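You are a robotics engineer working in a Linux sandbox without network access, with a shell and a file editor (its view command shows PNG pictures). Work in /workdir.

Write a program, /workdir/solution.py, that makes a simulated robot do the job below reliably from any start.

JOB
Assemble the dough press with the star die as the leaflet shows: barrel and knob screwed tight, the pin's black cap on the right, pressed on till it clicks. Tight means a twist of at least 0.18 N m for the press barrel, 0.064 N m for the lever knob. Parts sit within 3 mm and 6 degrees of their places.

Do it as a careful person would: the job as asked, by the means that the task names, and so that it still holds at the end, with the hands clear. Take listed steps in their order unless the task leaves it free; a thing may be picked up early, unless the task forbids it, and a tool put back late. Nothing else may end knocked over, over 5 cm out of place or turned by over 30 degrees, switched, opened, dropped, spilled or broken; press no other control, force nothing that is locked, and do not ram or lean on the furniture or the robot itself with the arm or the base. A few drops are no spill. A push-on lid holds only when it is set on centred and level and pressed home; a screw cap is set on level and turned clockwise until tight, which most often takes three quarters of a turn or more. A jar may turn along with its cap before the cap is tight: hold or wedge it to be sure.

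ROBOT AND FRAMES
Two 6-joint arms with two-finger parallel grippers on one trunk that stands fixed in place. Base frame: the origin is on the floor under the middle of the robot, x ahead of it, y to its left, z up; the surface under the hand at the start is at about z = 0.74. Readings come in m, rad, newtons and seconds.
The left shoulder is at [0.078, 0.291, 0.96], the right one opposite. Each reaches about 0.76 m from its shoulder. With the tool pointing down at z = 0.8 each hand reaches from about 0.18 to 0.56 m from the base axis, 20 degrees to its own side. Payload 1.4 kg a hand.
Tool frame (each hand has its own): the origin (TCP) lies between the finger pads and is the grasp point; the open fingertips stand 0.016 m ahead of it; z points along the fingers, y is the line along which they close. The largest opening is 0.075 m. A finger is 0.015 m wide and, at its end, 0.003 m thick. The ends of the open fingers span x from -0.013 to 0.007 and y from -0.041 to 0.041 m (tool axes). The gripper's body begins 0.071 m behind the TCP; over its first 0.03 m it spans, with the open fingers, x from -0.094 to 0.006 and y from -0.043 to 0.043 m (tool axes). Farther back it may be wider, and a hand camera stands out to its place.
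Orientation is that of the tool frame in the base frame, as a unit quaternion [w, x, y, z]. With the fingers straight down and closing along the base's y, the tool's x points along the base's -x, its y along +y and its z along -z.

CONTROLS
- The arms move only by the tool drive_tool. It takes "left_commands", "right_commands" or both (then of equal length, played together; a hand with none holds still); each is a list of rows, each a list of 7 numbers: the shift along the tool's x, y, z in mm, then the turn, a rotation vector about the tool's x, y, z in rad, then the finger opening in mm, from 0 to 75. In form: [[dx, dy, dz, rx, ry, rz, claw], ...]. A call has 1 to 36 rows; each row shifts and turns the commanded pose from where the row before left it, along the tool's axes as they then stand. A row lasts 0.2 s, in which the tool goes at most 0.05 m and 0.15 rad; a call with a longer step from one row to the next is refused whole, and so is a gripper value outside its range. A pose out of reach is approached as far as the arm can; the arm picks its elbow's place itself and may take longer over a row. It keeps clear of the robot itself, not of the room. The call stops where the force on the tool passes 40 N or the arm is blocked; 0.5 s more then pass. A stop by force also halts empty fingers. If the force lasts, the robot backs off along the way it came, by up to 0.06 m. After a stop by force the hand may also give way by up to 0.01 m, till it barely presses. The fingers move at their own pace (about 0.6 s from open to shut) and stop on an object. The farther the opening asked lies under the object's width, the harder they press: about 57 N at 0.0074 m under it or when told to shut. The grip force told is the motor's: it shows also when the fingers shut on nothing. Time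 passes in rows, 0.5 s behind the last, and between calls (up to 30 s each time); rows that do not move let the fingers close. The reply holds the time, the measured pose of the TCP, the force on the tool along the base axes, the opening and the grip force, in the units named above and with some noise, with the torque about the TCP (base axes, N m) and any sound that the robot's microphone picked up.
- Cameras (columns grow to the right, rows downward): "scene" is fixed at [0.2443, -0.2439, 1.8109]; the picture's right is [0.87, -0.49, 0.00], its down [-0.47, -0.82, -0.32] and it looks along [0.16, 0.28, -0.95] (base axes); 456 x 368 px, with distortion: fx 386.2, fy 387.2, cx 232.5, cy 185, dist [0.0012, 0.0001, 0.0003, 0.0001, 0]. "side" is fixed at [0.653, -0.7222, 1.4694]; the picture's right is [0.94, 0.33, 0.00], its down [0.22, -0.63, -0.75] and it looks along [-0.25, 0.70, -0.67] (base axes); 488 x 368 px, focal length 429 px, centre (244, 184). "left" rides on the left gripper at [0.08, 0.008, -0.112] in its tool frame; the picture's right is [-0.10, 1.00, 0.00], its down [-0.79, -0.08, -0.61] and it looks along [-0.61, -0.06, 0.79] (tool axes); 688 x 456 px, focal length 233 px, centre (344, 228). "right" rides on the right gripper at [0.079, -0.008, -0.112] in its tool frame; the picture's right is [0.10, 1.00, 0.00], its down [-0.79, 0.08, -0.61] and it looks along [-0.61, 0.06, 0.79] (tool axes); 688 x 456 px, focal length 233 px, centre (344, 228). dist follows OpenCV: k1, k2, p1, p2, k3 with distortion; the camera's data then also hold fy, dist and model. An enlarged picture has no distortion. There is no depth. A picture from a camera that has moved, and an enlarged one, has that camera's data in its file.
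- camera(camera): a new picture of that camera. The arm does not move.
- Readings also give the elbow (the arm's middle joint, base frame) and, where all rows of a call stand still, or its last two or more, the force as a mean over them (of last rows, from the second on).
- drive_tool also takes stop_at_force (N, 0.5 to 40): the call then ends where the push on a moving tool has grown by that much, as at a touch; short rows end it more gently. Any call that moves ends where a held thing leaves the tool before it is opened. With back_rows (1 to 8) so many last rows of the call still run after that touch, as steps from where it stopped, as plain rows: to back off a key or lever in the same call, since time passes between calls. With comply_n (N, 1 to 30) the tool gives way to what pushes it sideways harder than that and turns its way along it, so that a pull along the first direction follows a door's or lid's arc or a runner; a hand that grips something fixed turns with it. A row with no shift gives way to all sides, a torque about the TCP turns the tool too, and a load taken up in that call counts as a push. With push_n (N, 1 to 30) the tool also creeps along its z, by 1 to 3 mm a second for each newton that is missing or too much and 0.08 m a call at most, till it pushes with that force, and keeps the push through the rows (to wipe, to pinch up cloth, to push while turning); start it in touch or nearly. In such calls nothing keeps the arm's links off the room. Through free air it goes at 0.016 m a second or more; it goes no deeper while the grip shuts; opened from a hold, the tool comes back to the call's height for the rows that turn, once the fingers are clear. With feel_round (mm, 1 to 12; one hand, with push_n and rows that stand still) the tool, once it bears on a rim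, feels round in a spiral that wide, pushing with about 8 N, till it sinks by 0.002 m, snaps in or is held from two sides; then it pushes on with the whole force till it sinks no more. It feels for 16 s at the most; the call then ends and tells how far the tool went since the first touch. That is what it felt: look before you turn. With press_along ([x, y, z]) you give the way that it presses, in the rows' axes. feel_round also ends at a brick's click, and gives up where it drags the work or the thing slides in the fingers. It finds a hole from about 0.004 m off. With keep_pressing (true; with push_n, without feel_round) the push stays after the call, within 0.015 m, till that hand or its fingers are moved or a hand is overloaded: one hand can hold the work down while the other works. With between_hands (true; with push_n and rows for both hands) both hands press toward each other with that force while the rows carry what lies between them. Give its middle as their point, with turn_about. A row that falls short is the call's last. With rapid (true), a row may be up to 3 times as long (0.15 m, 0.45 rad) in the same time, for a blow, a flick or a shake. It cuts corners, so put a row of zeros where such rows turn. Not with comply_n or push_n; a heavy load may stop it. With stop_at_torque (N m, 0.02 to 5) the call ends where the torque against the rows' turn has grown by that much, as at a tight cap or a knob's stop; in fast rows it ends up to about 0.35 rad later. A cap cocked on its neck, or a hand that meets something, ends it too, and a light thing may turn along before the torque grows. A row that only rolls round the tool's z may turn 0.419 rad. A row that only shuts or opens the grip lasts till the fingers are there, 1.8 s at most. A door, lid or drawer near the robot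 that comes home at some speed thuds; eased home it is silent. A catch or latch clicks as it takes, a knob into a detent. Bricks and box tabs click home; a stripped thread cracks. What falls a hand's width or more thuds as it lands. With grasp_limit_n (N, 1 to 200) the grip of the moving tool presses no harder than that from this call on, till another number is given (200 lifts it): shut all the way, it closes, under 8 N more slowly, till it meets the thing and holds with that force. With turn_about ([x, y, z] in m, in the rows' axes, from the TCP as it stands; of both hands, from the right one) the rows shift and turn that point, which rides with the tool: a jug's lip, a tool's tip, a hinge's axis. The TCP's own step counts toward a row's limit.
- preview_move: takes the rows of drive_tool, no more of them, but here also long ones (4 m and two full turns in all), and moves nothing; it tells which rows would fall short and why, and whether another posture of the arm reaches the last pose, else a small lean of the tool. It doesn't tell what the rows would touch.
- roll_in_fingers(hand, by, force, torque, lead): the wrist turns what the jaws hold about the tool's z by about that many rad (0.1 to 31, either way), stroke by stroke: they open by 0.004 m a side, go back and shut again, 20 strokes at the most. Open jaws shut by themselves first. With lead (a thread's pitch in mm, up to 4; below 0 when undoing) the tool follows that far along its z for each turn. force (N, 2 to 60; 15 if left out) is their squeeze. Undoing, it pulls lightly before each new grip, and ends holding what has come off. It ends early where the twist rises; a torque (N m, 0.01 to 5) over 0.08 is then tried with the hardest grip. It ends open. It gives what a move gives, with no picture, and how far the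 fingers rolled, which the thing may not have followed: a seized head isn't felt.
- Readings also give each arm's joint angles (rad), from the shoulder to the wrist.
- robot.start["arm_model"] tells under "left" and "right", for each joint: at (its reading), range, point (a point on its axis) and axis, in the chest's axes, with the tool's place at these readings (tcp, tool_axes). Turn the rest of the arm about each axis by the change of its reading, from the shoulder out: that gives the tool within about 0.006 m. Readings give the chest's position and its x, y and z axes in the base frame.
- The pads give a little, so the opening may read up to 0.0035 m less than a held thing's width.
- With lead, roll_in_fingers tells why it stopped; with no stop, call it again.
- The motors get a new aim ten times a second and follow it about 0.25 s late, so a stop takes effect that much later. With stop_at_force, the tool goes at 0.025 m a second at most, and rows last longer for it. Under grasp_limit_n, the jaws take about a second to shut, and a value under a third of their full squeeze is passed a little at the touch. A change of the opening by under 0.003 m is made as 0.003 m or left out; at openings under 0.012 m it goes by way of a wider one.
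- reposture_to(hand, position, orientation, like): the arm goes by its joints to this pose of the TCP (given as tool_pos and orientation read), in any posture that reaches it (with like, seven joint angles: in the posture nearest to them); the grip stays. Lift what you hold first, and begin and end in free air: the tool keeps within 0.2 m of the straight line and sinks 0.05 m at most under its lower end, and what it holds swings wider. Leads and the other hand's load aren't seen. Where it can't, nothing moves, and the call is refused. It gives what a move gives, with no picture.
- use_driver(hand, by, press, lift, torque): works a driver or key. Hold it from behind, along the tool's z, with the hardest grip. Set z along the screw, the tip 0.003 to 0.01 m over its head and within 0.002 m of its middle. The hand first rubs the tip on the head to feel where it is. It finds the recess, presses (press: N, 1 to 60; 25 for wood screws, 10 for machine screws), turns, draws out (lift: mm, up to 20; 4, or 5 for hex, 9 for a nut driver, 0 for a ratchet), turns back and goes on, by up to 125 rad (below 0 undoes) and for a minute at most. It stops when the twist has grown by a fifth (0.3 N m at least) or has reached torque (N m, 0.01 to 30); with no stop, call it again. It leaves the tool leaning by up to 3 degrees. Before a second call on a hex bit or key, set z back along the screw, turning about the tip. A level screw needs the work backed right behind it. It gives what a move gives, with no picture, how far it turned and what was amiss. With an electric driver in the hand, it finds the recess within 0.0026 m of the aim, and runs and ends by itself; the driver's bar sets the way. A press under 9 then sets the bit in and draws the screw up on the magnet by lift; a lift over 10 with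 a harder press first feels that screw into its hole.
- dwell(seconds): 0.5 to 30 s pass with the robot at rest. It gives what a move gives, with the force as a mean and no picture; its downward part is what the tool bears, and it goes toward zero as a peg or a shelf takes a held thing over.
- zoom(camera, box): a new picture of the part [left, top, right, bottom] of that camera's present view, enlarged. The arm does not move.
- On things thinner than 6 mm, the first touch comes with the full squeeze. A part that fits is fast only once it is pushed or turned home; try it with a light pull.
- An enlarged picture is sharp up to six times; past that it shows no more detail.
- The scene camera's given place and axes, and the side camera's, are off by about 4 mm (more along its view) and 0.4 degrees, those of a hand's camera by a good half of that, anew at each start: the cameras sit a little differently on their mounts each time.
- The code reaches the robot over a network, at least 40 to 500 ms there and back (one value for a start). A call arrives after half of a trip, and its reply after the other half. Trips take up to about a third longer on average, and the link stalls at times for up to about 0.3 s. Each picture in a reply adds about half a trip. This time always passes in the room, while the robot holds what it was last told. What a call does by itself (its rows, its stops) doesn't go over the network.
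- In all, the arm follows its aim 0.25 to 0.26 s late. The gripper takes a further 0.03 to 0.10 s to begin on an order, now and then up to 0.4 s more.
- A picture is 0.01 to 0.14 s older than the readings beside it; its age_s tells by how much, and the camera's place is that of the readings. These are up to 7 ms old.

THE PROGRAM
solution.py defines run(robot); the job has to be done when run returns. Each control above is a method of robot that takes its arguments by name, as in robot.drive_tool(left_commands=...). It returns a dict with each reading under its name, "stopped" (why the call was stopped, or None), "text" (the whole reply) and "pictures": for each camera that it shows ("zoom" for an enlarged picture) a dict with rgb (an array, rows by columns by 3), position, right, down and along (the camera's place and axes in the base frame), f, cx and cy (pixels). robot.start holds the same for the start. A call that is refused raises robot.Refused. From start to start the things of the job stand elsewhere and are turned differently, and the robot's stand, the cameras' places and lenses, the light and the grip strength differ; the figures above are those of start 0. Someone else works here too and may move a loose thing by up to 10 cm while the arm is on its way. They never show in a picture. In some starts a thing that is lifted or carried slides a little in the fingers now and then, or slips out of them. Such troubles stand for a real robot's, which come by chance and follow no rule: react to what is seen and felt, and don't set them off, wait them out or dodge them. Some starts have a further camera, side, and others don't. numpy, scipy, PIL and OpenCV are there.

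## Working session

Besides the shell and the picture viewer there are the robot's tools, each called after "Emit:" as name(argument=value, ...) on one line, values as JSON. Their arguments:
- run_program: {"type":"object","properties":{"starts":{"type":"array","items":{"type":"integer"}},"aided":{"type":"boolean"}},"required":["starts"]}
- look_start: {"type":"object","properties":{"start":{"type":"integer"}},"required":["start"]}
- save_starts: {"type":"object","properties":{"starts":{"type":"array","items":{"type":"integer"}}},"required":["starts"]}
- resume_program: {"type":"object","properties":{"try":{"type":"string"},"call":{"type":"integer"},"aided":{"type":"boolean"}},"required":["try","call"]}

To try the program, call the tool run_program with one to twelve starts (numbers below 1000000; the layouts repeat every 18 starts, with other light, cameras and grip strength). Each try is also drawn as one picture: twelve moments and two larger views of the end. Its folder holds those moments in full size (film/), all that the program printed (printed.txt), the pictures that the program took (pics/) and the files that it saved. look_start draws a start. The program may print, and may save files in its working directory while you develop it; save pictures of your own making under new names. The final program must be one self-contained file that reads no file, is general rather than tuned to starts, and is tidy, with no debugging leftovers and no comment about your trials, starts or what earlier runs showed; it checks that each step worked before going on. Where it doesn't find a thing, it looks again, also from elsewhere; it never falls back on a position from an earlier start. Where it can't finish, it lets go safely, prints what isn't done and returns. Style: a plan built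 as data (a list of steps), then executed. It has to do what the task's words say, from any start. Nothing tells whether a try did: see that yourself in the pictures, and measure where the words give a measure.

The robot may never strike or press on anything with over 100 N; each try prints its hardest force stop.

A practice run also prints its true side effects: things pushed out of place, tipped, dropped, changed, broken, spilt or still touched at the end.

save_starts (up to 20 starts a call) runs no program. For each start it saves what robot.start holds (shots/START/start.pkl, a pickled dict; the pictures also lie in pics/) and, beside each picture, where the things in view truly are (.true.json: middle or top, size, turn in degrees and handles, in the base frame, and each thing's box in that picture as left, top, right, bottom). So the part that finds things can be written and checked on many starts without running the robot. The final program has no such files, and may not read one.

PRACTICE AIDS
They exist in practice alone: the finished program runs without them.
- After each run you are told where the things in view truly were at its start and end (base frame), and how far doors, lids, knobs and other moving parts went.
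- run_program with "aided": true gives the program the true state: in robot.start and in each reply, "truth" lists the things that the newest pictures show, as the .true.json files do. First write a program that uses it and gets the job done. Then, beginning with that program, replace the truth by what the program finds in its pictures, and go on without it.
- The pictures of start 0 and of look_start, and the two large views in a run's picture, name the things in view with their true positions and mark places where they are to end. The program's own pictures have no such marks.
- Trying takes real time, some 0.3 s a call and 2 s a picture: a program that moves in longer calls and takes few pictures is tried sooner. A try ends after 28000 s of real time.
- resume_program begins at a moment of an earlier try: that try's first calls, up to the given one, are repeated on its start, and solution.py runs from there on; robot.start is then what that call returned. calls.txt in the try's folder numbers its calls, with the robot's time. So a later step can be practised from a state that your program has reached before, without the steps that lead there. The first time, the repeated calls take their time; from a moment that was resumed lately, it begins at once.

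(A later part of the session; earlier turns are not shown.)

```bash
cd /workdir; cat src/j_handle.py src/k_stand.py src/m_plan.py
```

```text
# ---------------------------------------------------------------- taking parts and putting them down

def park(cell, arm):
    cell.rest(arm, PARKED[arm.hand])


def approach(cell, arm, tool):
    """Travels to a pose near the work, to which the hand will also withdraw; an idle arm makes way."""
    other = cell.other(arm)
    ahead = arm.balls(np.linspace(arm.joints, arm.joints_for(tool), 8), load=arm.load).reshape(-1, 4)
    if not other.engaged and other.gaps(ahead + [0, 0, 0, 15]).min() < ROOMY:
        try:
            park(cell, other)
        except Trouble:
            park(cell, arm)
            park(cell, other)
    cell.travel(arm, tool)
    arm.exit = tool[:3, 3]


def withdraw(cell, arm):
    """Gets a hand free of the work; the fingers open unless they carry a part."""
    if not arm.part and arm.claw != arm.opening:
        before = arm.gap
        cell.set_claw(arm, arm.opening)
        if before < arm.gap < arm.opening - 3:  # They are wedged in something, which they would take along.
            arm.opening = (before + arm.gap) / 2 + 1
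            cell.set_claw(arm, arm.opening)
    place, arm.exit = arm.exit, None
    if place is not None:
        cell.move(arm, arm.line(pose(arm.tool[:3, :3], place), 12))


def let_go(cell, arm, opening):
    cell.relax(arm)
    arm.part, arm.load, arm.opening = None, None, opening
    withdraw(cell, arm)


def holds_width(arm, width):
    return abs(arm.gap - width + 1) < 4.5


def close_on(cell, arm, name, relative, see, squeeze=None):
    """Leads the open fingers onto a thing and shuts them; see tells its pose, which is checked again at the last."""
    handling, at = HANDLING[name], see()
    for _ in range(3):
        cell.settle(arm, at @ relative)
        at = see()
        if np.linalg.norm((at @ relative - arm.tool)[:3, 3]) < 3:
            break
    arm.opening = arm.claw
    cell.set_claw(arm, 0.0, grasp_limit_n=squeeze or handling.squeeze)
    if not holds_width(arm, handling.widths).any():
        raise Trouble(f"the fingers missed the {name}")
    return at


def take_on(arm, name, hold, at, relative):
    """Notes that the fingers, meant to be at a pose relative to a thing, have shut on it and drawn it to their middle."""
    held = invert(arm.tool) @ at
    arm.part, arm.hold, arm.load = name, hold, Body(SHAPES[name], shift(y=-(held @ relative)[1, 3]) @ held)


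def check_load(cell, arm, may_be_hidden=False):
    if not holds_width(arm, HANDLING[arm.part].widths[arm.hold]) or not (cell.see_load(arm) or may_be_hidden):
        raise Trouble(f"the {arm.part} is not seen in the fingers")


def pick(cell, haul):
    arm, name, handling = haul.arm, haul.name, HANDLING[haul.name]
    relative = invert(cell.loose[name]) @ haul.start
    arm.claw = arm.opening = handling.wide
    approach(cell, arm, backed(haul.start, handling.lift * EZ))
    take_on(arm, name, haul.hold, close_on(cell, arm, name, relative, lambda: cell.see_loose(arm, name)), relative)
    del cell.loose[name]
    arm.exit = None
    cell.move(arm, arm.line(shift(z=handling.lift) @ arm.tool, 5 if name == "pin" else 12))
    check_load(cell, arm)


def upright_on(at, target):
    """A round part's pose moved onto a target with the least turning."""
    return pose(swing(at[:3, 2], target[:3, 2])[:3, :3] @ at[:3, :3], target[:3, 3])


def tool_for(arm, target):
    """The tool pose that brings the held part to a pose."""
    if arm.part != "lever":
        target = upright_on(arm.tool @ arm.load.at, target)
    return target @ invert(arm.load.at)


def put_down(cell, haul):
    arm, name = haul.arm, haul.name
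    approach(cell, arm, backed(haul.end, HOVER * EZ))
    cell.see_load(arm)
    cell.settle(arm, tool_for(arm, shift(z=4) @ haul.rest), within=2)
    cell.glide(arm, tool_for(arm, shift(z=-1.5) @ haul.rest), 2, free=False)
    cell.loose[name] = haul.rest
    let_go(cell, arm, HANDLING[name].wide)
    with suppress(Trouble):  # One that has rolled off is sought again when it is needed.
        cell.see_loose(arm, name)


def find(cell, name):
    """Makes sure that a part's place is known, and notes what else has been moved."""
    if not cell.holder(name):
        Scan(cell).update()
    if not cell.knows(name) or not cell.knows("stand"):
        survey(cell, ["stand", name])


def set_aside(cell, name):
    find(cell, name)
    haul = planned(f"put the {name} aside", lambda: plan_haul(cell, name) or plan_haul(cell, name, rests=PROPPED.get(name)))
    if not cell.holder(name):
        pick(cell, haul)
    put_down(cell, haul)


def empty_hands(cell):
    """Puts down what the hands hold, as far as there is a way to."""
    for arm in cell.arms.values():
        if arm.part:
            with suppress(NoWay):
                set_aside(cell, arm.part)


def fetch(cell, name, seat, back, **options):
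    """Brings a part to where it stands back from its seat (both in the stand's frame); returns the arm that has it."""
    def plan():
        return plan_haul(cell, name, stances_at_stand(cell, name, seat, back, HANDLING[name].slack, without=[name], **options))

    for _ in range(5):
        find(cell, name)
        haul = planned(f"take the {name}", plan)
        if not cell.holder(name):
            pick(cell, haul)
            if is_askew(haul.arm):
                continue
        if haul.rest is None:
            approach(cell, haul.arm, shift(*cell.stand[:3, :3] @ back) @ haul.end)
            return haul.arm
        put_down(cell, haul)
    raise Trouble(f"the {name} could not be fetched")


def align(cell, arm, seat):
    """Brings the held part to a pose in the stand's frame by sight; returns the stand's pose as this hand sees it."""
    for _ in range(4):
        stand = cell.see_stand(arm)
        check_load(cell, arm)
        goal = tool_for(arm, stand @ seat)
        if np.linalg.norm(carry(arm.tool - goal, arm.tip)) < 4:
            break
        cell.settle(arm, goal, 2.0, arm.tip)
    return stand


# ---------------------------------------------------------------- measuring the hands, and setting the stand right

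def calibrate(cell):
    """Each hand looks at the stand from three postures that differ widely."""
    for arm in cell.arms.values():
        tools, joints = viewpoints(cell, arm, carry(cell.stand, (0, 10, 70)))
        if not len(tools):
            continue
        tuck(cell, cell.other(arm))
        taken = [np.median(joints, 0) + 0.1 * cell.troubles * cell.random.normal(size=6)]
        for choose in (np.argmin, np.argmax, np.argmax):
            index = choose(cdist(joints, taken).min(1))
            taken.append(joints[index])
            cell.travel(arm, tools[index])
            cell.see_stand(arm)


STAND_LIFT, STAND_WEIGHT, STAND_MIDDLE = 14.0, 3.5, np.array([0, 28, 45])


def placing(at):
    return np.array([at[0, 3], at[1, 3], yaw_of(at)])


def awkwardness(places):
    """How ill a place of the stand (x, y, yaw) suits the left hand with the pin and the right one with the post."""
    x, y, yaw = np.moveaxis(places, -1, 0)
    return ((x - 470) / 65) ** 2 + ((y - 45) / 100) ** 2 + (wrap(yaw + 105 * DEG) / (18 * DEG)) ** 2


def discomfort(cell, places):
    """The awkwardness of some places of the stand, with more where it crowds tall things or has them before its front."""
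    cost = awkwardness(places)
    for name, weight in (("pin", 2.0), ("barrel", 0.8), ("piston", 0.5)):
        if name in cell.loose:
            middle = Body(SHAPES[name], cell.loose[name]).corners().mean(0)
            x, y = np.moveaxis(middle[:2] - places[..., :2], -1, 0)
            cos, sin = np.cos(places[..., 2]), np.sin(places[..., 2])
            for spot, radius in (((0, -160), 110), ((0, 60), 150)):
                cost = cost + 3 * weight * np.maximum(1 - np.hypot(cos * x + sin * y - spot[0], cos * y - sin * x - spot[1]) / radius, 0)
    return cost


def footprint_gaps(places, points):
    """The free space between the stand's base at some places and the nearest of some points."""
    x, y = np.moveaxis(points[:, :2] - places[..., None, :2], -1, 0)
    cos, sin = np.cos(places[..., 2:]), np.sin(places[..., 2:])
    across, along = np.abs(cos * x + sin * y) - BASE_HALF[0], np.abs(cos * y - sin * x) - BASE_HALF[1]
    return (np.hypot(np.maximum(across, 0), np.maximum(along, 0)) + np.minimum(np.maximum(across, along), 0)).min(-1)


def ground_plan(body):
    return np.unique((body.balls()[:, :2] / 8).round(), axis=0) * 8


def works_with_stand_at(cell, place, plan):
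    now = cell.calibration.state[42:].copy()
    cell.calibration.state[42:] = place
    works = bool(plan())
    cell.calibration.state[42:] = now
    return works


def is_cut_off(cell, name, place):
    """Whether a loose part can be taken now, but not with the stand at another place."""
    def can_take():
        return pick_stances(cell, name).marks.max() > 0.3

    return can_take() and not works_with_stand_at(cell, place, can_take)


def stand_routes(cell, plan):
    """Ways to shift the stand just above the table, the best first, each with the loose parts that are in its way.

    Given a planning function, they end only where that finds a way.
    """
    start = placing(cell.stand)
    plans = {name: ground_plan(Body(SHAPES[name], at)) for name, at in cell.loose.items() if name != "pin" or at[2, 2] < 0.9}
    movable = {name: points for name, points in plans.items() if name in SEATS}
    rim = GRID[(cell.inland > 0) & (cell.inland <= 5)][::4]
    fixed = np.concatenate([points for name, points in plans.items() if name not in SEATS] + [rim[:, :2]]
                           + [ground_plan(body) for body in cell.clutter] + [np.c_[cell.backdrop.foot, GRID[0, :, 1]][::3]])
    fixed = fixed[np.linalg.norm(fixed - start[:2], axis=1) < 420]

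    def costs(paths):
        def short(points):
            gaps = footprint_gaps(paths, points)
            least = min(footprint_gaps(start, points) - 1, 12)
            return np.maximum(np.maximum(least - gaps.min(1), 24 - gaps[:, -1]), 0)

        blocking = {name: short(points) > 0 for name, points in movable.items()}
        length = np.linalg.norm(np.diff(paths, axis=1) * [1, 1, 100], axis=2).sum(1)
        return discomfort(cell, paths[:, -1]) + 0.4 * short(fixed) + sum(blocking.values()) + 0.002 * length, blocking

    goals = np.array(list(itertools.product(range(430, 521, 10), range(-50, 121, 10), np.arange(-113, -92, 4) * DEG)))
    goals = goals[np.argsort(costs(goals[:, None])[0])]
    goals = itertools.islice((goal for goal in goals[:600:13] if works_with_stand_at(cell, goal, plan)), 4) if plan else goals[:60:3]
    routes = []
    for goal in goals:
        turned = wrap(goal[2] - start[2])
        for angle in [turned, turned - 2 * np.pi * np.sign(turned)] if abs(turned) > 2.2 else [turned]:
            paths = swerving_paths(cell, start, np.r_[goal[:2], start[2] + angle])
            cost, blocking = costs(paths)
            best = cost.argmin()
            routes.append((cost[best], paths[best], [name for name in blocking if blocking[name][best]]))
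    return sorted(routes, key=lambda route: route[0])


def swerving_paths(cell, start, goal, count=120):
    """Random paths between two places of the stand: a shift, a shift with the turn, and another shift."""
    knots = start + np.sort(cell.random.random((count, 2, 1)), 1) * (goal - start)
    knots += cell.random.normal(0, 45, (count, 1, 3)) + cell.random.normal(0, 15, (count, 2, 3))
    knots[0], knots[..., 2] = (start, goal), (start[2], goal[2])
    corners = np.broadcast_arrays(start, knots[:, 0], knots[:, 1], goal)
    pieces = [np.linspace(a, b, steps + 1, axis=1)[:, 1:] for a, b, steps in zip(corners, corners[1:], (4, 14, 4))]
    return np.concatenate([corners[0][:, None]] + pieces, 1)


def first_leg(cell, path):
    """The arm, the hold and the piece of a path with which the fewest and easiest carries of the stand begin."""
    handling = HANDLING["stand"]
    tools = np.array([on_table(*place) for place in path])[None] @ handling.holds[:, None]
    marks = np.concatenate([rate_stances(cell, arm, tools, handling.lift * EZ, handling.wide, ["stand"], len(path)) * (not arm.part)
                            for arm in cell.arms.values()])
    dislike, effort, leg = np.tile(handling.dislike, 2), np.zeros(len(path)), None
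    for first in range(len(path) - 2, -1, -1):
        worst = np.minimum.accumulate(marks[:, first:], 1)[:, 1:]
        efforts = np.where(worst > 0.4, 2 - worst + dislike[:, None] + effort[first + 1:], np.inf)
        effort[first], leg = efforts.min(), np.unravel_index(efforts.argmin(), efforts.shape)
    if np.isinf(effort[0]):
        return None
    arm, hold = divmod(leg[0], len(handling.holds))
    return list(cell.arms.values())[arm], hold, path[:leg[1] + 2]


def carry_stand(cell, arm, hold, path):
    handling = HANDLING["stand"]
    relative = handling.holds[hold]
    arm.claw = arm.opening = handling.wide
    approach(cell, arm, shift(z=handling.lift) @ cell.stand @ relative)
    at = close_on(cell, arm, "stand", relative, lambda: cell.see_stand(arm))
    take_on(arm, "stand", hold, at, relative)
    grip = invert(at) @ arm.tool @ shift(y=-(invert(at @ relative) @ arm.tool)[1, 3])
    lifted = arm.joints_for(np.array([shift(z=STAND_LIFT) @ on_table(*place) @ grip for place in path]))
    landed = arm.joints_for(on_table(*path[-1]) @ grip)
    postures = np.r_[eased(arm.hand, np.r_[[arm.joints], lifted[:1]], 5), eased(arm.hand, lifted, 11),
                     eased(arm.hand, np.r_[lifted[-1:], [landed]], 4)]
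    bearing = np.array([arm.strain(joints, STAND_WEIGHT * EZ, carry(invert(grip), STAND_MIDDLE)) for joints in postures])
    bearing[[0, 1, -2, -1]] *= [[0.3], [0.7], [0.5], [0]]
    stopped = cell.drive({arm: arm.lead(postures)[0][1:] + bearing})
    now = arm.tool @ invert(grip)
    cell.calibration.set_stand(on_table(*placing(now)), 6.0)
    arm.exit = arm.tool[:3, 3] + handling.lift * EZ
    let_go(cell, arm, handling.wide)
    if stopped:
        raise Trouble(f"the {arm.hand} arm was stopped: {stopped}")
    cell.see_stand(arm)


def place_stand(cell, plan=None, bearable=1.0):
    """Turns and shifts the stand to where both hands can work on it, and where a planning function finds a way."""
    for attempt in range(10):
        find(cell, "stand")
        now = discomfort(cell, placing(cell.stand)) if not plan or plan() else np.inf
        routes = stand_routes(cell, plan) if now > bearable else []
        if not routes or now < min(discomfort(cell, routes[0][1][-1]) + 0.5, routes[0][0] + 1):
            return
        if attempt == 0 and any(arm.part for arm in cell.arms.values()):
            empty_hands(cell)
            continue
        legs = ((first_leg(cell, path), path, blocking) for _, path, blocking in routes[:8])
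        leg, path, blocking = next((found for found in legs if found[0]), (None, None, None))
        if leg is None:
            raise Trouble("no way to carry the stand")
        blocking += [name for name in SEATS if name in cell.loose and is_cut_off(cell, name, path[-1])]
        if blocking:
            clear_away(cell, blocking[0], [Body(SHAPES["stand"][:1], on_table(*place)) for place in path[::2]])
        else:
            carry_stand(cell, *leg)
    raise Trouble("the stand does not get to a good place")


def clear_away(cell, name, spaces):
    cell.reserved = spaces
    try:
        set_aside(cell, name)
    finally:
        cell.reserved = []


def make_room(cell, plan):
    """Moves whatever keeps a planning function from finding a way: a held part, a loose one or the stand."""
    empty_hands(cell)
    if plan():
        return
    for name, at in [(name, at) for name, at in cell.loose.items() if name in SEATS]:
        cell.loose[name] = shift(z=-1000) @ at
        helps = plan()
        cell.loose[name] = at
        if helps:
            clear_away(cell, name, [Body([Turned("white", [(0, 0), (70, 0), (70, 60), (0, 60)])], on_table(*at[:2, 3]))])
            return
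    place_stand(cell, plan)


# ---------------------------------------------------------------- the plan

def find_parts(cell):
    if not all(map(cell.knows, SEATS)):
        survey(cell, ["stand", *SEATS])


def clear_hands(cell):
    for arm in cell.arms.values():
        park(cell, arm)


# What each step does, the part that it fits, and how.
PLAN = [
    ("find the stand", None, survey, dict(wanted=["stand"])),
    ("measure the hands against the stand", None, calibrate, {}),
    ("find the parts", None, find_parts, {}),
    ("set the stand where both hands reach it", None, place_stand, {}),
    ("slide the dish under the shelf", "dish", slide_dish, {}),
    ("lay the star die on the neck", "die", drop_in, dict(name="die", clear=7, depth=6.5, hover=24)),
    ("set the barrel on the neck", "barrel", drop_in, dict(name="barrel", clear=12.2, rest=6.8)),
    ("screw the barrel tight", "barrel", screw_tight, dict(name="barrel")),
    ("put the piston in the barrel", "piston", drop_in, dict(name="piston", clear=51, depth=8, hover=18, beyond=-2)),
    ("lay the lever in the slot", "lever", lay_lever, {}),
    ("push the pin in from the left", "pin", insert_pin, {}),
    ("press the cap on from the right till it clicks", "cap", press_cap, {}),
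    ("set the knob on the stud", "knob", start_knob, {}),
    ("screw the knob tight", "knob", screw_tight, dict(name="knob")),
    ("centre the lever", "lever", centre_lever, {}),
    ("push the pin's head home", "pin", seat_pin, {}),
    ("see that the dish is still at its stop", "dish", slide_dish, {}),
    ("take the hands clear", None, clear_hands, {}),
]
TRIES = 7


def get_free(cell):
    """Takes both hands out of the work; a part that is still in the fingers stays there."""
    for arm in cell.arms.values():
        if arm.part and not holds_width(arm, HANDLING[arm.part].widths[arm.hold]):
            arm.part, arm.load = None, None
        try:
            cell.relax(arm)
            withdraw(cell, arm)
        except Trouble as trouble:
            print(f"while withdrawing: {trouble}")


def give_up(cell):
    get_free(cell)
    for arm in cell.arms.values():
        try:
            if arm.part:
                set_aside(cell, arm.part)
            park(cell, arm)
        except Trouble as trouble:
            print(f"while letting go: {trouble}")


def recover(cell, trouble):
    get_free(cell)
    survey(cell, ["stand"])
    if isinstance(trouble, NoWay):
        make_room(cell, trouble.plan)
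        return
    if cell.troubles in (2, 4):
        empty_hands(cell)
    if cell.mounted:
        place_stand(cell, bearable=5.0)


def run(robot):
    cell, troubles, todo, setback = Cell(robot), [0] * len(PLAN), list(range(len(PLAN))), None
    while todo and troubles[todo[0]] < TRIES:
        words, part, action, options = PLAN[todo[0]]
        cell.troubles = troubles[todo[0]]
        try:
            if setback:
                recover(cell, setback)
            action(cell, **options)
            print(f"done: {words}")
            todo, setback = todo[1:], None
        except (Trouble, robot.Refused) as trouble:
            print(f"trouble with '{words}': {trouble}")
            troubles[todo[0]] += 1
            undone = [i for i in range(todo[0]) if PLAN[i][1] and (PLAN[i][1] not in cell.mounted or PLAN[i][1] in cell.doubted)]
            todo, setback = sorted({*undone, *todo}), trouble
            cell.doubted.clear()
    if todo:
        give_up(cell)
        print("not done: " + "; ".join(PLAN[i][0] for i in todo))
```

```bash
cd /workdir; cat src/l_steps.py
```

```text
# ---------------------------------------------------------------- fitting parts

def standoff(arm, seat):
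    """How far the held part still stands back from a seat along its axis."""
    return carry(invert(seat) @ arm.tool, arm.tip)[2]


def slide(cell, arm, target, pace=2.0):
    """Takes the held part straight toward a pose, in or near touch."""
    cell.glide(arm, tool_for(arm, target), pace, arm.tip, free=False)
    cell.calibration.doubt_stand(0.7)


def wiggle(cell, arm, target, radius=3.0):
    """Presses the held part toward a pose while its foot is urged round in a circle."""
    angles = np.linspace(0, 3 * np.pi, 16)
    sizes = radius * np.minimum(np.sin(angles / 3) * 3, 1)
    tools = [tool_for(arm, target @ shift(r * np.cos(a), r * np.sin(a))) for r, a in zip(sizes, angles)]
    cell.move(arm, arm.joints_for(np.array(tools)))
    cell.calibration.doubt_stand(0.7)


SEARCH = [(0, 0), (0, 0)] + [(r * np.cos(a), r * np.sin(a)) for r, a in zip([1.6] * 4 + [2.8] * 6, np.arange(10) * 2.4)]


def line_up(cell, arm, seat, x, y, clear):
    """Brings the held part's foot just before a mouth that lies clear mm back from its seat. Returns the seat as seen."""
    found = align(cell, arm, seat @ shift(x, y, clear + 6)) @ seat
    cell.settle(arm, tool_for(arm, found @ shift(x, y, clear + 3)), 1.3, arm.tip)
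    return found


def enter(cell, arm, seat, clear, depth=7.0):
    """Leads the held part's foot into a mouth, seeking it if need be. Returns the seat as seen."""
    for x, y in SEARCH:
        found = line_up(cell, arm, seat, x, y, clear)
        for _ in range(2):
            slide(cell, arm, found @ shift(x, y, clear - depth))
            if standoff(arm, found) < clear - depth / 2:
                return found @ shift(x / 2, y / 2)
        cell.glide(arm, tool_for(arm, found @ shift(z=clear + 6)), about=arm.tip)
    raise Trouble(f"the {arm.part} does not go in")


def bottom(cell, arm, seat, beyond=3.0):
    """Slides the held part on toward a place beyond its seat; False if it sticks well before."""
    for _ in range(4):
        before = standoff(arm, seat)
        slide(cell, arm, seat @ shift(z=-beyond), 3.0 if before > 15 else 2.0)
        if standoff(arm, seat) + beyond < 4 or before - standoff(arm, seat) < 0.7:
            break
    return standoff(arm, seat) + beyond < 8


def mount(cell, arm, at):
    """Leaves the held part on the stand."""
    cell.mounted[arm.part] = at
    let_go(cell, arm, HANDLING[arm.part].slack)


def look_from(cell, place, way):
    """Takes an idle hand to where its camera sees a place on the stand from about one way; returns its arm."""
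    target, views = carry(cell.stand, place), []
    for arm in cell.arms.values():
        tools = viewpoints(cell, arm, target, (70, 110, 150))[0] if not arm.part and not arm.engaged else []
        for tool in tools:
            sight = (tool @ arm.mount)[:3, 3] - target
            views.append((angle_between(sight, cell.stand[:3, :3] @ way) + np.linalg.norm(sight) / 500, arm, tool))
    if not views:
        raise Trouble("no way to look at the press")
    _, arm, tool = views[np.argmin([view[0] for view in views] + 0.1 * cell.troubles * cell.random.random(len(views)))]
    approach(cell, arm, tool)
    arm.exit = None
    return arm


SEEN_FROM = {"dish": (0.6, -1, 0.7), "die": (0.3, -1, 1.2), "barrel": (0.5, -1, 1), "piston": (0.5, -1, 1),
             "lever": (-1, -0.5, 1), "pin": (-0.5, -1, 1.2), "cap": (0.5, -1, 1.2), "knob": (-1, -0.5, 0.6)}


def inspect(cell, name, arm=None, fits=lambda off: True, way=None):
    """Looks how a part sits, first with this arm as it stands. Returns the arm, and the part's pose relative to its seat.

    One that does not fit counts as loose again, and one that is not seen as lost.
    """
    expected, seen = cell.mounted[name], False
    for looser in (0, 0, 4)[arm is None:]:
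        arm = arm or look_from(cell, Body(SHAPES[name], expected).corners().mean(0), way or SEEN_FROM[name])
        cell.mounted[name] = expected
        seen = cell.see_mounted(arm, name, cell.see_stand(arm), looser=looser)
        off = invert(SEATS[name]) @ cell.mounted[name]
        if seen and fits(off):
            return arm, off
        arm = None
    at = cell.mounted.pop(name)
    if seen:
        cell.loose[name] = cell.stand @ at
    raise Trouble(f"the {name} does not sit right")


def within(across, low, high, tilt=4.0):
    """A test for a part's pose relative to its seat."""
    return lambda off: np.hypot(*off[:2, 3]) < across and low < off[2, 3] < high and angle_between(off[:3, 2], EZ) < tilt * DEG


def drop_in(cell, name, clear, depth=7.0, hover=20.0, rest=0.0, beyond=3.0):
    """Sets a round part into or onto the mouth that is clear mm above where it comes to rest."""
    arm, seat = None, SEATS[name] @ shift(z=rest)
    if name not in cell.mounted:
        arm = fetch(cell, name, seat, (clear + hover) * EZ)
        found = enter(cell, arm, seat, clear, depth)
        if not bottom(cell, arm, found, beyond):
            wiggle(cell, arm, found @ shift(z=max(standoff(arm, found) - 8, -beyond)), 2.0)
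            if not bottom(cell, arm, found, beyond):
                raise Trouble(f"the {name} sticks on its way in")
        mount(cell, arm, seat)
    inspect(cell, name, arm, within(2.5, rest - 3.5, rest + (2.2 if rest == 0 else 3.5)))


def nudge(cell, name, face):
    """Pushes a part home along the stand's y, with the fingertips on its face."""
    start, end = shift(y=min((cell.mounted[name] - SEATS[name])[1, 3], 0)) @ SEATS[name] @ face, SEATS[name] @ face
    arm, relative = best_stance(cell, f"push the {name}", "nudge", end, (start - end)[:3, 3] - 9 * EY, 0, without=[name])
    arm.claw = arm.opening = 0.0
    approach(cell, arm, cell.stand @ shift(0, -14, 20) @ start @ relative)
    stand = cell.see_stand(arm)
    cell.settle(arm, stand @ shift(y=-8) @ start @ relative)
    cell.mounted[name] = SEATS[name]
    cell.glide(arm, stand @ shift(y=-6) @ end @ relative, 5, free=False)
    for _ in range(2):
        cell.glide(arm, stand @ shift(y=1.5) @ end @ relative, 2, free=False)
    cell.calibration.doubt_stand(1.5)
    arm.exit = (stand @ shift(0, -35, 20) @ end @ relative)[:3, 3]
    withdraw(cell, arm)
    return arm


def slide_dish(cell):
    arm, start = None, shift(0, -68, BASE_TOP)
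    if "dish" not in cell.mounted:
        arm = fetch(cell, "dish", start, 35 * EZ)
        bottom(cell, arm, align(cell, arm, shift(z=7) @ start) @ start, 1.5)
        mount(cell, arm, start)
    for _ in range(4):
        _, off = inspect(cell, "dish", arm, lambda off: abs(off[0, 3]) < 7 and within(90, -3, 3)(off))
        if np.hypot(*off[:2, 3]) < 2.3:
            return
        arm = nudge(cell, "dish", shift(y=-27))
    raise Trouble("the dish does not reach its stop")


def lay_lever(cell):
    """Lowers the lever into the slot and slides it against the slot's end, where the holes line up."""
    arm, short = None, SEATS["lever"] @ shift(y=-4)
    if "lever" not in cell.mounted:
        arm = fetch(cell, "lever", short, 45 * EZ)
        slide(cell, arm, enter(cell, arm, short, 25, 9) @ shift(z=8), 3)
        found = cell.see_stand(arm) @ short
        check_load(cell, arm)
        slide(cell, arm, found @ shift(z=0.5))
        for _ in range(2):
            slide(cell, arm, found @ shift(y=5.5))
        mount(cell, arm, SEATS["lever"])
    for _ in range(4):
        arm, off = inspect(cell, "lever", arm, lambda off: within(12, -3, 3)(off) and abs(carry(off, 72 * EY)[2]) < 2)
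        if off[1, 3] > -1.0:
            return
        arm, off = inspect(cell, "lever")
        if off[1, 3] > -1.0:
            return
        arm = nudge(cell, "lever", shift(y=-84))
    raise Trouble("the lever does not reach the end of the slot")


def straining(arm, posture, force, about=(0, 0, 0)):
    """Aims that lead softly to where the arm, held at a posture, exerts a force."""
    strain = arm.strain(posture, force, about)
    return np.linspace(arm.aim, posture + strain + arm.lag.at(np.sign(strain) * (np.abs(strain) > 0.004) * 0.7), 4)[1:]


def hold_post(cell):
    """The right hand takes the post from the right and leans on it."""
    handling, back = HANDLING["post"], np.array([35.0, 0, 25])
    arm, relative = best_stance(cell, "hold the post", "post", UPRIGHT, back, handling.wide, hand="right")
    arm.claw = arm.opening = handling.wide
    approach(cell, arm, cell.stand @ shift(*back) @ relative)
    stand = cell.see_stand(arm)
    close_on(cell, arm, "post", relative, lambda: stand)
    cell.drive({arm: straining(arm, arm.joints, -8 * EZ)})
    cell.calibration.doubt_stand(2)
    return arm


def advance_pin(cell, arm):
    """Pushes the pin through the post and the lever step by step, till the fingertips are at the post."""
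    seat, stalls = SEATS["pin"], 0
    found, best = line_up(cell, arm, seat, 0, 0, PIN_SHAFT), PIN_SHAFT
    while stalls < len(SEARCH):
        x, y = SEARCH[stalls]
        before = standoff(arm, found)
        target = found @ shift(x, y, max(before - 11, 1))
        slide(cell, arm, target)
        if before - standoff(arm, found) < 5 and before > 12:
            wiggle(cell, arm, found @ shift(z=standoff(arm, found) - 7))
        found = cell.see_stand(arm) @ seat
        check_load(cell, arm, may_be_hidden=standoff(arm, found) < 30)
        now = standoff(arm, found)
        if now < 6.5 or 0 < before - now < 1 and now < 11:
            return now
        if now < best - 2.5:
            best, stalls = now, 0
        elif before - now < 3:
            stalls += 1
            cell.glide(arm, tool_for(arm, found @ shift(*SEARCH[stalls % len(SEARCH)], now + 5)), about=arm.tip, free=False)
    cell.doubted.add("lever")
    raise Trouble("the pin does not go through")


def insert_pin(cell):
    arm = None
    if "pin" not in cell.mounted:
        arm = fetch(cell, "pin", shift(-3) @ SEATS["pin"], -66 * EX, hand="left")
        helper = hold_post(cell)
        mount_at = SEATS["pin"] @ shift(z=advance_pin(cell, arm))
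        arm.exit = arm.tool[:3, 3] - 26 * cell.stand[:3, 0]
        mount(cell, arm, mount_at)
        let_go(cell, helper, helper.opening)
    inspect(cell, "pin", arm, within(3, -3, 14, 6))


FINGER_EDGE = np.array([5.5, 0, 16])


def lean_on_pin(cell, arm, tool):
    for _ in range(2):
        cell.glide(arm, tool, 2, FINGER_EDGE, free=False)
    cell.relax(arm)
    cell.calibration.doubt_stand(1.5)


def touch_pin(cell):
    """The left fingertips push the pin's head against the post and stay on it. Returns the arm."""
    seat = SEATS["pin"]
    out = max((invert(seat) @ cell.mounted["pin"])[2, 3], 0)
    arm, relative = best_stance(cell, "press on the pin", "press", seat, -(22 + out) * EX, 0, without=["pin"], hand="left")
    arm.claw = arm.opening = 0.0
    approach(cell, arm, cell.stand @ shift(-22 - out) @ seat @ relative)
    found = cell.see_stand(arm) @ seat
    cell.settle(arm, found @ shift(z=out + 6) @ relative, about=FINGER_EDGE)
    lean_on_pin(cell, arm, found @ shift(z=-2.5) @ relative)
    cell.mounted["pin"] = seat
    return arm


def start_cap(cell, right, left):
    """Slides the cap over the pin's tip. Where it misses, the pin and the left fingertips give way before it."""
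    clear, touching = PIN_SHAFT - 2 * POST_HALF, left.tool
    for x, y in SEARCH:
        found = line_up(cell, right, SEATS["cap"], x, y, clear)
        slide(cell, right, found @ shift(x, y, 2))
        if standoff(right, found) + carry(touching - left.tool, FINGER_EDGE) @ found[:3, 2] < 7:
            slide(cell, right, found @ shift(z=-1))
            cell.relax(right)
            return
        cell.glide(right, tool_for(right, found @ shift(z=clear + 6)), about=right.tip, free=False)
        lean_on_pin(cell, left, shift(*found[:3, 2]) @ touching)
    raise Trouble("the cap does not go onto the pin")


def squeeze(cell, left, right, tip):
    """Both hands press toward each other along the pin, harder and harder, till it clicks or one of them slides off."""
    axis, presses = cell.stand[:3, 0], [(left, left.joints, FINGER_EDGE, 1), (right, right.joints, tip, -1)]
    for force in (3, 6, 9, 12, 15, 18, 21, 23):
        stopped = cell.drive({arm: straining(arm, posture, sign * force * axis, about) for arm, posture, about, sign in presses})
        drifts = [carry(tool_at(arm.hand, arm.joints) - tool_at(arm.hand, posture), about) for arm, posture, about, _ in presses]
        if heard_click(cell) or stopped or np.linalg.norm(np.cross(drifts, axis), axis=1).max() > 7:
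            break
    cell.drive({arm: np.linspace(arm.aim, posture + arm.lag.at(0), 7)[1:] for arm, posture, _, _ in presses})
    cell.calibration.doubt_stand(2)


def press_cap(cell):
    """The right hand presses the cap onto the pin, against the left one on its head."""
    seat, slack, cell.heard = SEATS["cap"], HANDLING["cap"].slack, ""
    if "cap" in cell.mounted:
        right, relative = best_stance(cell, "take the cap", "cap", shift(3) @ seat, 28 * EX, slack, without=["cap"], hand="right")
        right.claw = right.opening = slack
        approach(cell, right, cell.stand @ shift(31) @ seat @ relative)
        left = touch_pin(cell)
        found = cell.see_stand(right) @ shift(3) @ seat
        close_on(cell, right, "cap", relative, lambda: found)
        tip = invert(relative)[:3, 3]
    else:
        right = fetch(cell, "cap", shift(3) @ seat, 28 * EX, hand="right")
        left = touch_pin(cell)
        start_cap(cell, right, left)
        tip, cell.mounted["cap"], right.opening = right.tip, seat, slack
        right.part, right.load = None, None
    squeeze(cell, left, right, tip)
    for arm in (right, left):
        withdraw(cell, arm)
    if not heard_click(cell):
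        inspect(cell, "cap", right, within(3, -3, 12, 10))
        raise Trouble("the cap did not click")


def heard_click(cell):
    return any(word in line for line in cell.heard.splitlines() if "heard" in line for word in ("snap", "click"))


# ---------------------------------------------------------------- screwing

class Thread:
    """How a part is screwed on: the squeeze and the push (N), the twist that counts as tight (N m) and the most strokes."""

    def __init__(self, squeeze, push, twist, strokes):
        self.squeeze, self.push, self.twist, self.strokes = squeeze, push, twist, strokes


# The turn in one row: while a part is still high on its thread, when it is nearly down, and once it has become stiff.
BRISK, STEADY, SLOW = 0.11, 0.07, 0.035
THREADS = {"barrel": Thread(25, 8, 0.27, 16), "knob": Thread(20, 4, 0.15, 34)}


def stroke_plan(cell, name):
    """The arm, its tool pose relative to a part and the angle of the longest easy clockwise stroke."""
    handling, at, best = HANDLING[name], cell.stand @ shift(*cell.mounted[name][:3, 3]), (0, None)
    tools = at @ ROLLS[None] @ handling.holds[:, None]
    for arm in (arm for arm in cell.arms.values() if not arm.part):
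        marks = rate_stances(cell, arm, tools, 12 * EZ, handling.slack, [name])
        marks *= 1 - 0.05 * min(cell.troubles, 4) * cell.random.random((len(marks), 1))
        for count in range(4, 12):
            runs = np.min([np.roll(marks, -i, 1) for i in range(count)], 0)
            runs = np.where(runs > 0, runs + 0.05 * count - 2 * handling.dislike[:, None], 0)
            hold, first = np.unravel_index(runs.argmax(), runs.shape)
            if runs.max() > best[0]:
                best = runs.max(), (arm, invert(at) @ tools[hold, first], (count - 1) * 15 * DEG)
    return best[1]


def arc(arm, at, relative, start, end, step):
    """Postures that take the tool round an upright axis, clockwise for growing angles."""
    angles = np.linspace(start, end, int(abs(end - start) / step) + 2)[1:]
    return arm.joints_for(at @ turns(EZ, -angles) @ relative)


def stroke(cell, arm, at, span, thread, step=STEADY):
    """Turns the gripped part about the upright axis of a pose and presses it down.

    Returns the angle turned, and whether the twist has risen to the tight one.
    """
    relative, about, stiff = invert(at) @ arm.tool, carry(invert(arm.tool), at[:3, 3]), False
    marks = np.linspace(0, span, 2 if step == BRISK else 4)
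    for start, end in zip(marks, marks[1:]):
        path = arc(arm, at, relative, start, end, step)
        aims = arm.lead(path)[0] + [arm.strain(joints, -thread.push * EZ, about) for joints in np.r_[[arm.joints], path]]
        if start == 0:
            cell.drive({arm: np.linspace(arm.aim, aims[0], 4)[1:]})
            easy = arm.torque[2]
        stopped = cell.drive({arm: aims[1:]}, stop_at_torque=thread.twist)
        if stopped and "torque" not in stopped:
            raise Trouble(f"the {arm.hand} arm was stopped: {stopped}")
        stiff = bool(stopped) or arm.torque[2] - easy > thread.twist + 0.05
        if stiff:
            break
    cell.relax(arm)
    cell.calibration.doubt_stand(2.5)
    return -yaw_of(invert(at) @ arm.tool @ invert(relative)), stiff


def seat_of(cell, name):
    """Where a part belongs in the stand's frame; the knob follows the lever, which has some play."""
    return shift(*carry(cell.mounted["lever"], STUD)) if name == "knob" else SEATS[name]


def see_threaded(cell, arm, name):
    """The pose of a part on its thread as this hand sees it, and its height over its seat."""
    view = cell.look(arm, [Body(SHAPES[part], cell.stand @ at) for part, at in [("stand", UPRIGHT), *cell.mounted.items()]])
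    stand, height = cell.see_stand(arm, view), (cell.mounted[name] - seat_of(cell, name))[2, 3]
    if name == "knob":
        cell.see_mounted(arm, "lever", stand, view)
    seat = seat_of(cell, name)
    cell.mounted[name] = seat @ shift(z=height)
    if not (height > 3 and cell.see_mounted(arm, name, stand, view) or cell.see_mounted(arm, name, stand)):
        withdraw(cell, arm)
        inspect(cell, name, None, within(9, -5, 16, 8))
        raise Trouble(f"the {name} is not seen between the fingers")
    return stand @ shift(*cell.mounted[name][:3, 3]), (cell.mounted[name] - seat)[2, 3]


def screw_tight(cell, name):
    """Turns a part stroke by stroke till it is down and a fresh stroke meets the tight twist at once."""
    thread, at = THREADS[name], cell.stand @ shift(*cell.mounted[name][:3, 3])
    arm, relative, span = planned(f"turn the {name}", lambda: stroke_plan(cell, name))
    arm.claw = arm.opening = HANDLING[name].slack
    approach(cell, arm, shift(z=25) @ at @ relative)
    stiff = False
    for _ in range(thread.strokes):
        at, height = see_threaded(cell, arm, name)
        if np.linalg.norm((at @ relative - arm.tool)[:3, 3]) > 1.5:
            cell.settle(arm, at @ relative)
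        cell.set_claw(arm, 0.0, grasp_limit_n=thread.squeeze)
        if not holds_width(arm, HANDLING[name].widths).any():
            raise Trouble(f"the fingers missed the {name}")
        angle, stiff = stroke(cell, arm, at, span, thread, SLOW if stiff else STEADY if height < 2.3 else BRISK)
        arm.exit = arm.tool[:3, 3] + 30 * EZ
        if stiff and angle < 20 * DEG and height < 2.5:
            withdraw(cell, arm)
            return
        cell.set_claw(arm, arm.opening)
        cell.move(arm, arc(arm, at, relative, angle, 0, 0.12), free=True)
    raise Trouble(f"the {name} does not get tight")


def start_knob(cell):
    """Sets the knob on the stud and gives it a first turn before letting go, so that it cannot topple."""
    arm = None
    if "knob" not in cell.mounted:
        arm = fetch(cell, "knob", seat_of(cell, "knob") @ shift(z=4), 30 * EZ, sweep=8)
        align(cell, arm, seat_of(cell, "knob") @ shift(z=22))
        cell.see_mounted(arm, "lever", cell.see_stand(arm))
        seat = seat_of(cell, "knob")
        bottom(cell, arm, enter(cell, arm, seat @ shift(z=4), 6.7, 4))
        cell.relax(arm)
        stroke(cell, arm, pose(None, carry(arm.tool, arm.tip)), 120 * DEG, THREADS["knob"])
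        arm.exit = arm.tool[:3, 3] + 30 * EZ
        mount(cell, arm, seat @ shift(z=7))
    inspect(cell, "knob", arm, within(9, -4, 12, 6))


def centre_lever(cell):
    """Swings the lever by its knob to the middle of its play."""
    for _ in range(4):
        if abs(carry(inspect(cell, "lever", way=(0, -0.6, 1))[1], STUD)[0]) < 1.7:
            return
        handling, cell.mounted["knob"] = HANDLING["knob"], seat_of(cell, "knob")
        arm, relative = best_stance(cell, "take the knob", "knob", cell.mounted["knob"], 25 * EZ, handling.slack, without=["knob"])
        arm.claw = arm.opening = handling.slack
        approach(cell, arm, cell.stand @ shift(z=25) @ cell.mounted["knob"] @ relative)
        close_on(cell, arm, "knob", relative, lambda: see_threaded(cell, arm, "knob")[0], 15.0)
        for _ in range(5):
            x, y, _ = cell.mounted["knob"][:3, 3] - PIVOT
            if abs(x) < 0.7:
                break
            hinge = cell.stand @ shift(*PIVOT)
            cell.glide(arm, hinge @ turn(EZ, (x + np.sign(x)) / y) @ invert(hinge) @ arm.tool, 2, free=False)
            cell.calibration.doubt_stand(1.5)
            see_threaded(cell, arm, "knob")
        let_go(cell, arm, handling.slack)
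    raise Trouble("the lever does not stay in the middle")


def seat_pin(cell):
    """Takes up the pin's play, so that its head lies against the post."""
    arm = None
    for _ in range(3):
        arm, off = inspect(cell, "pin", arm)
        if off[2, 3] < 1.5:
            return
        arm = touch_pin(cell)
        withdraw(cell, arm)
    raise Trouble("the pin's head stands off")
```

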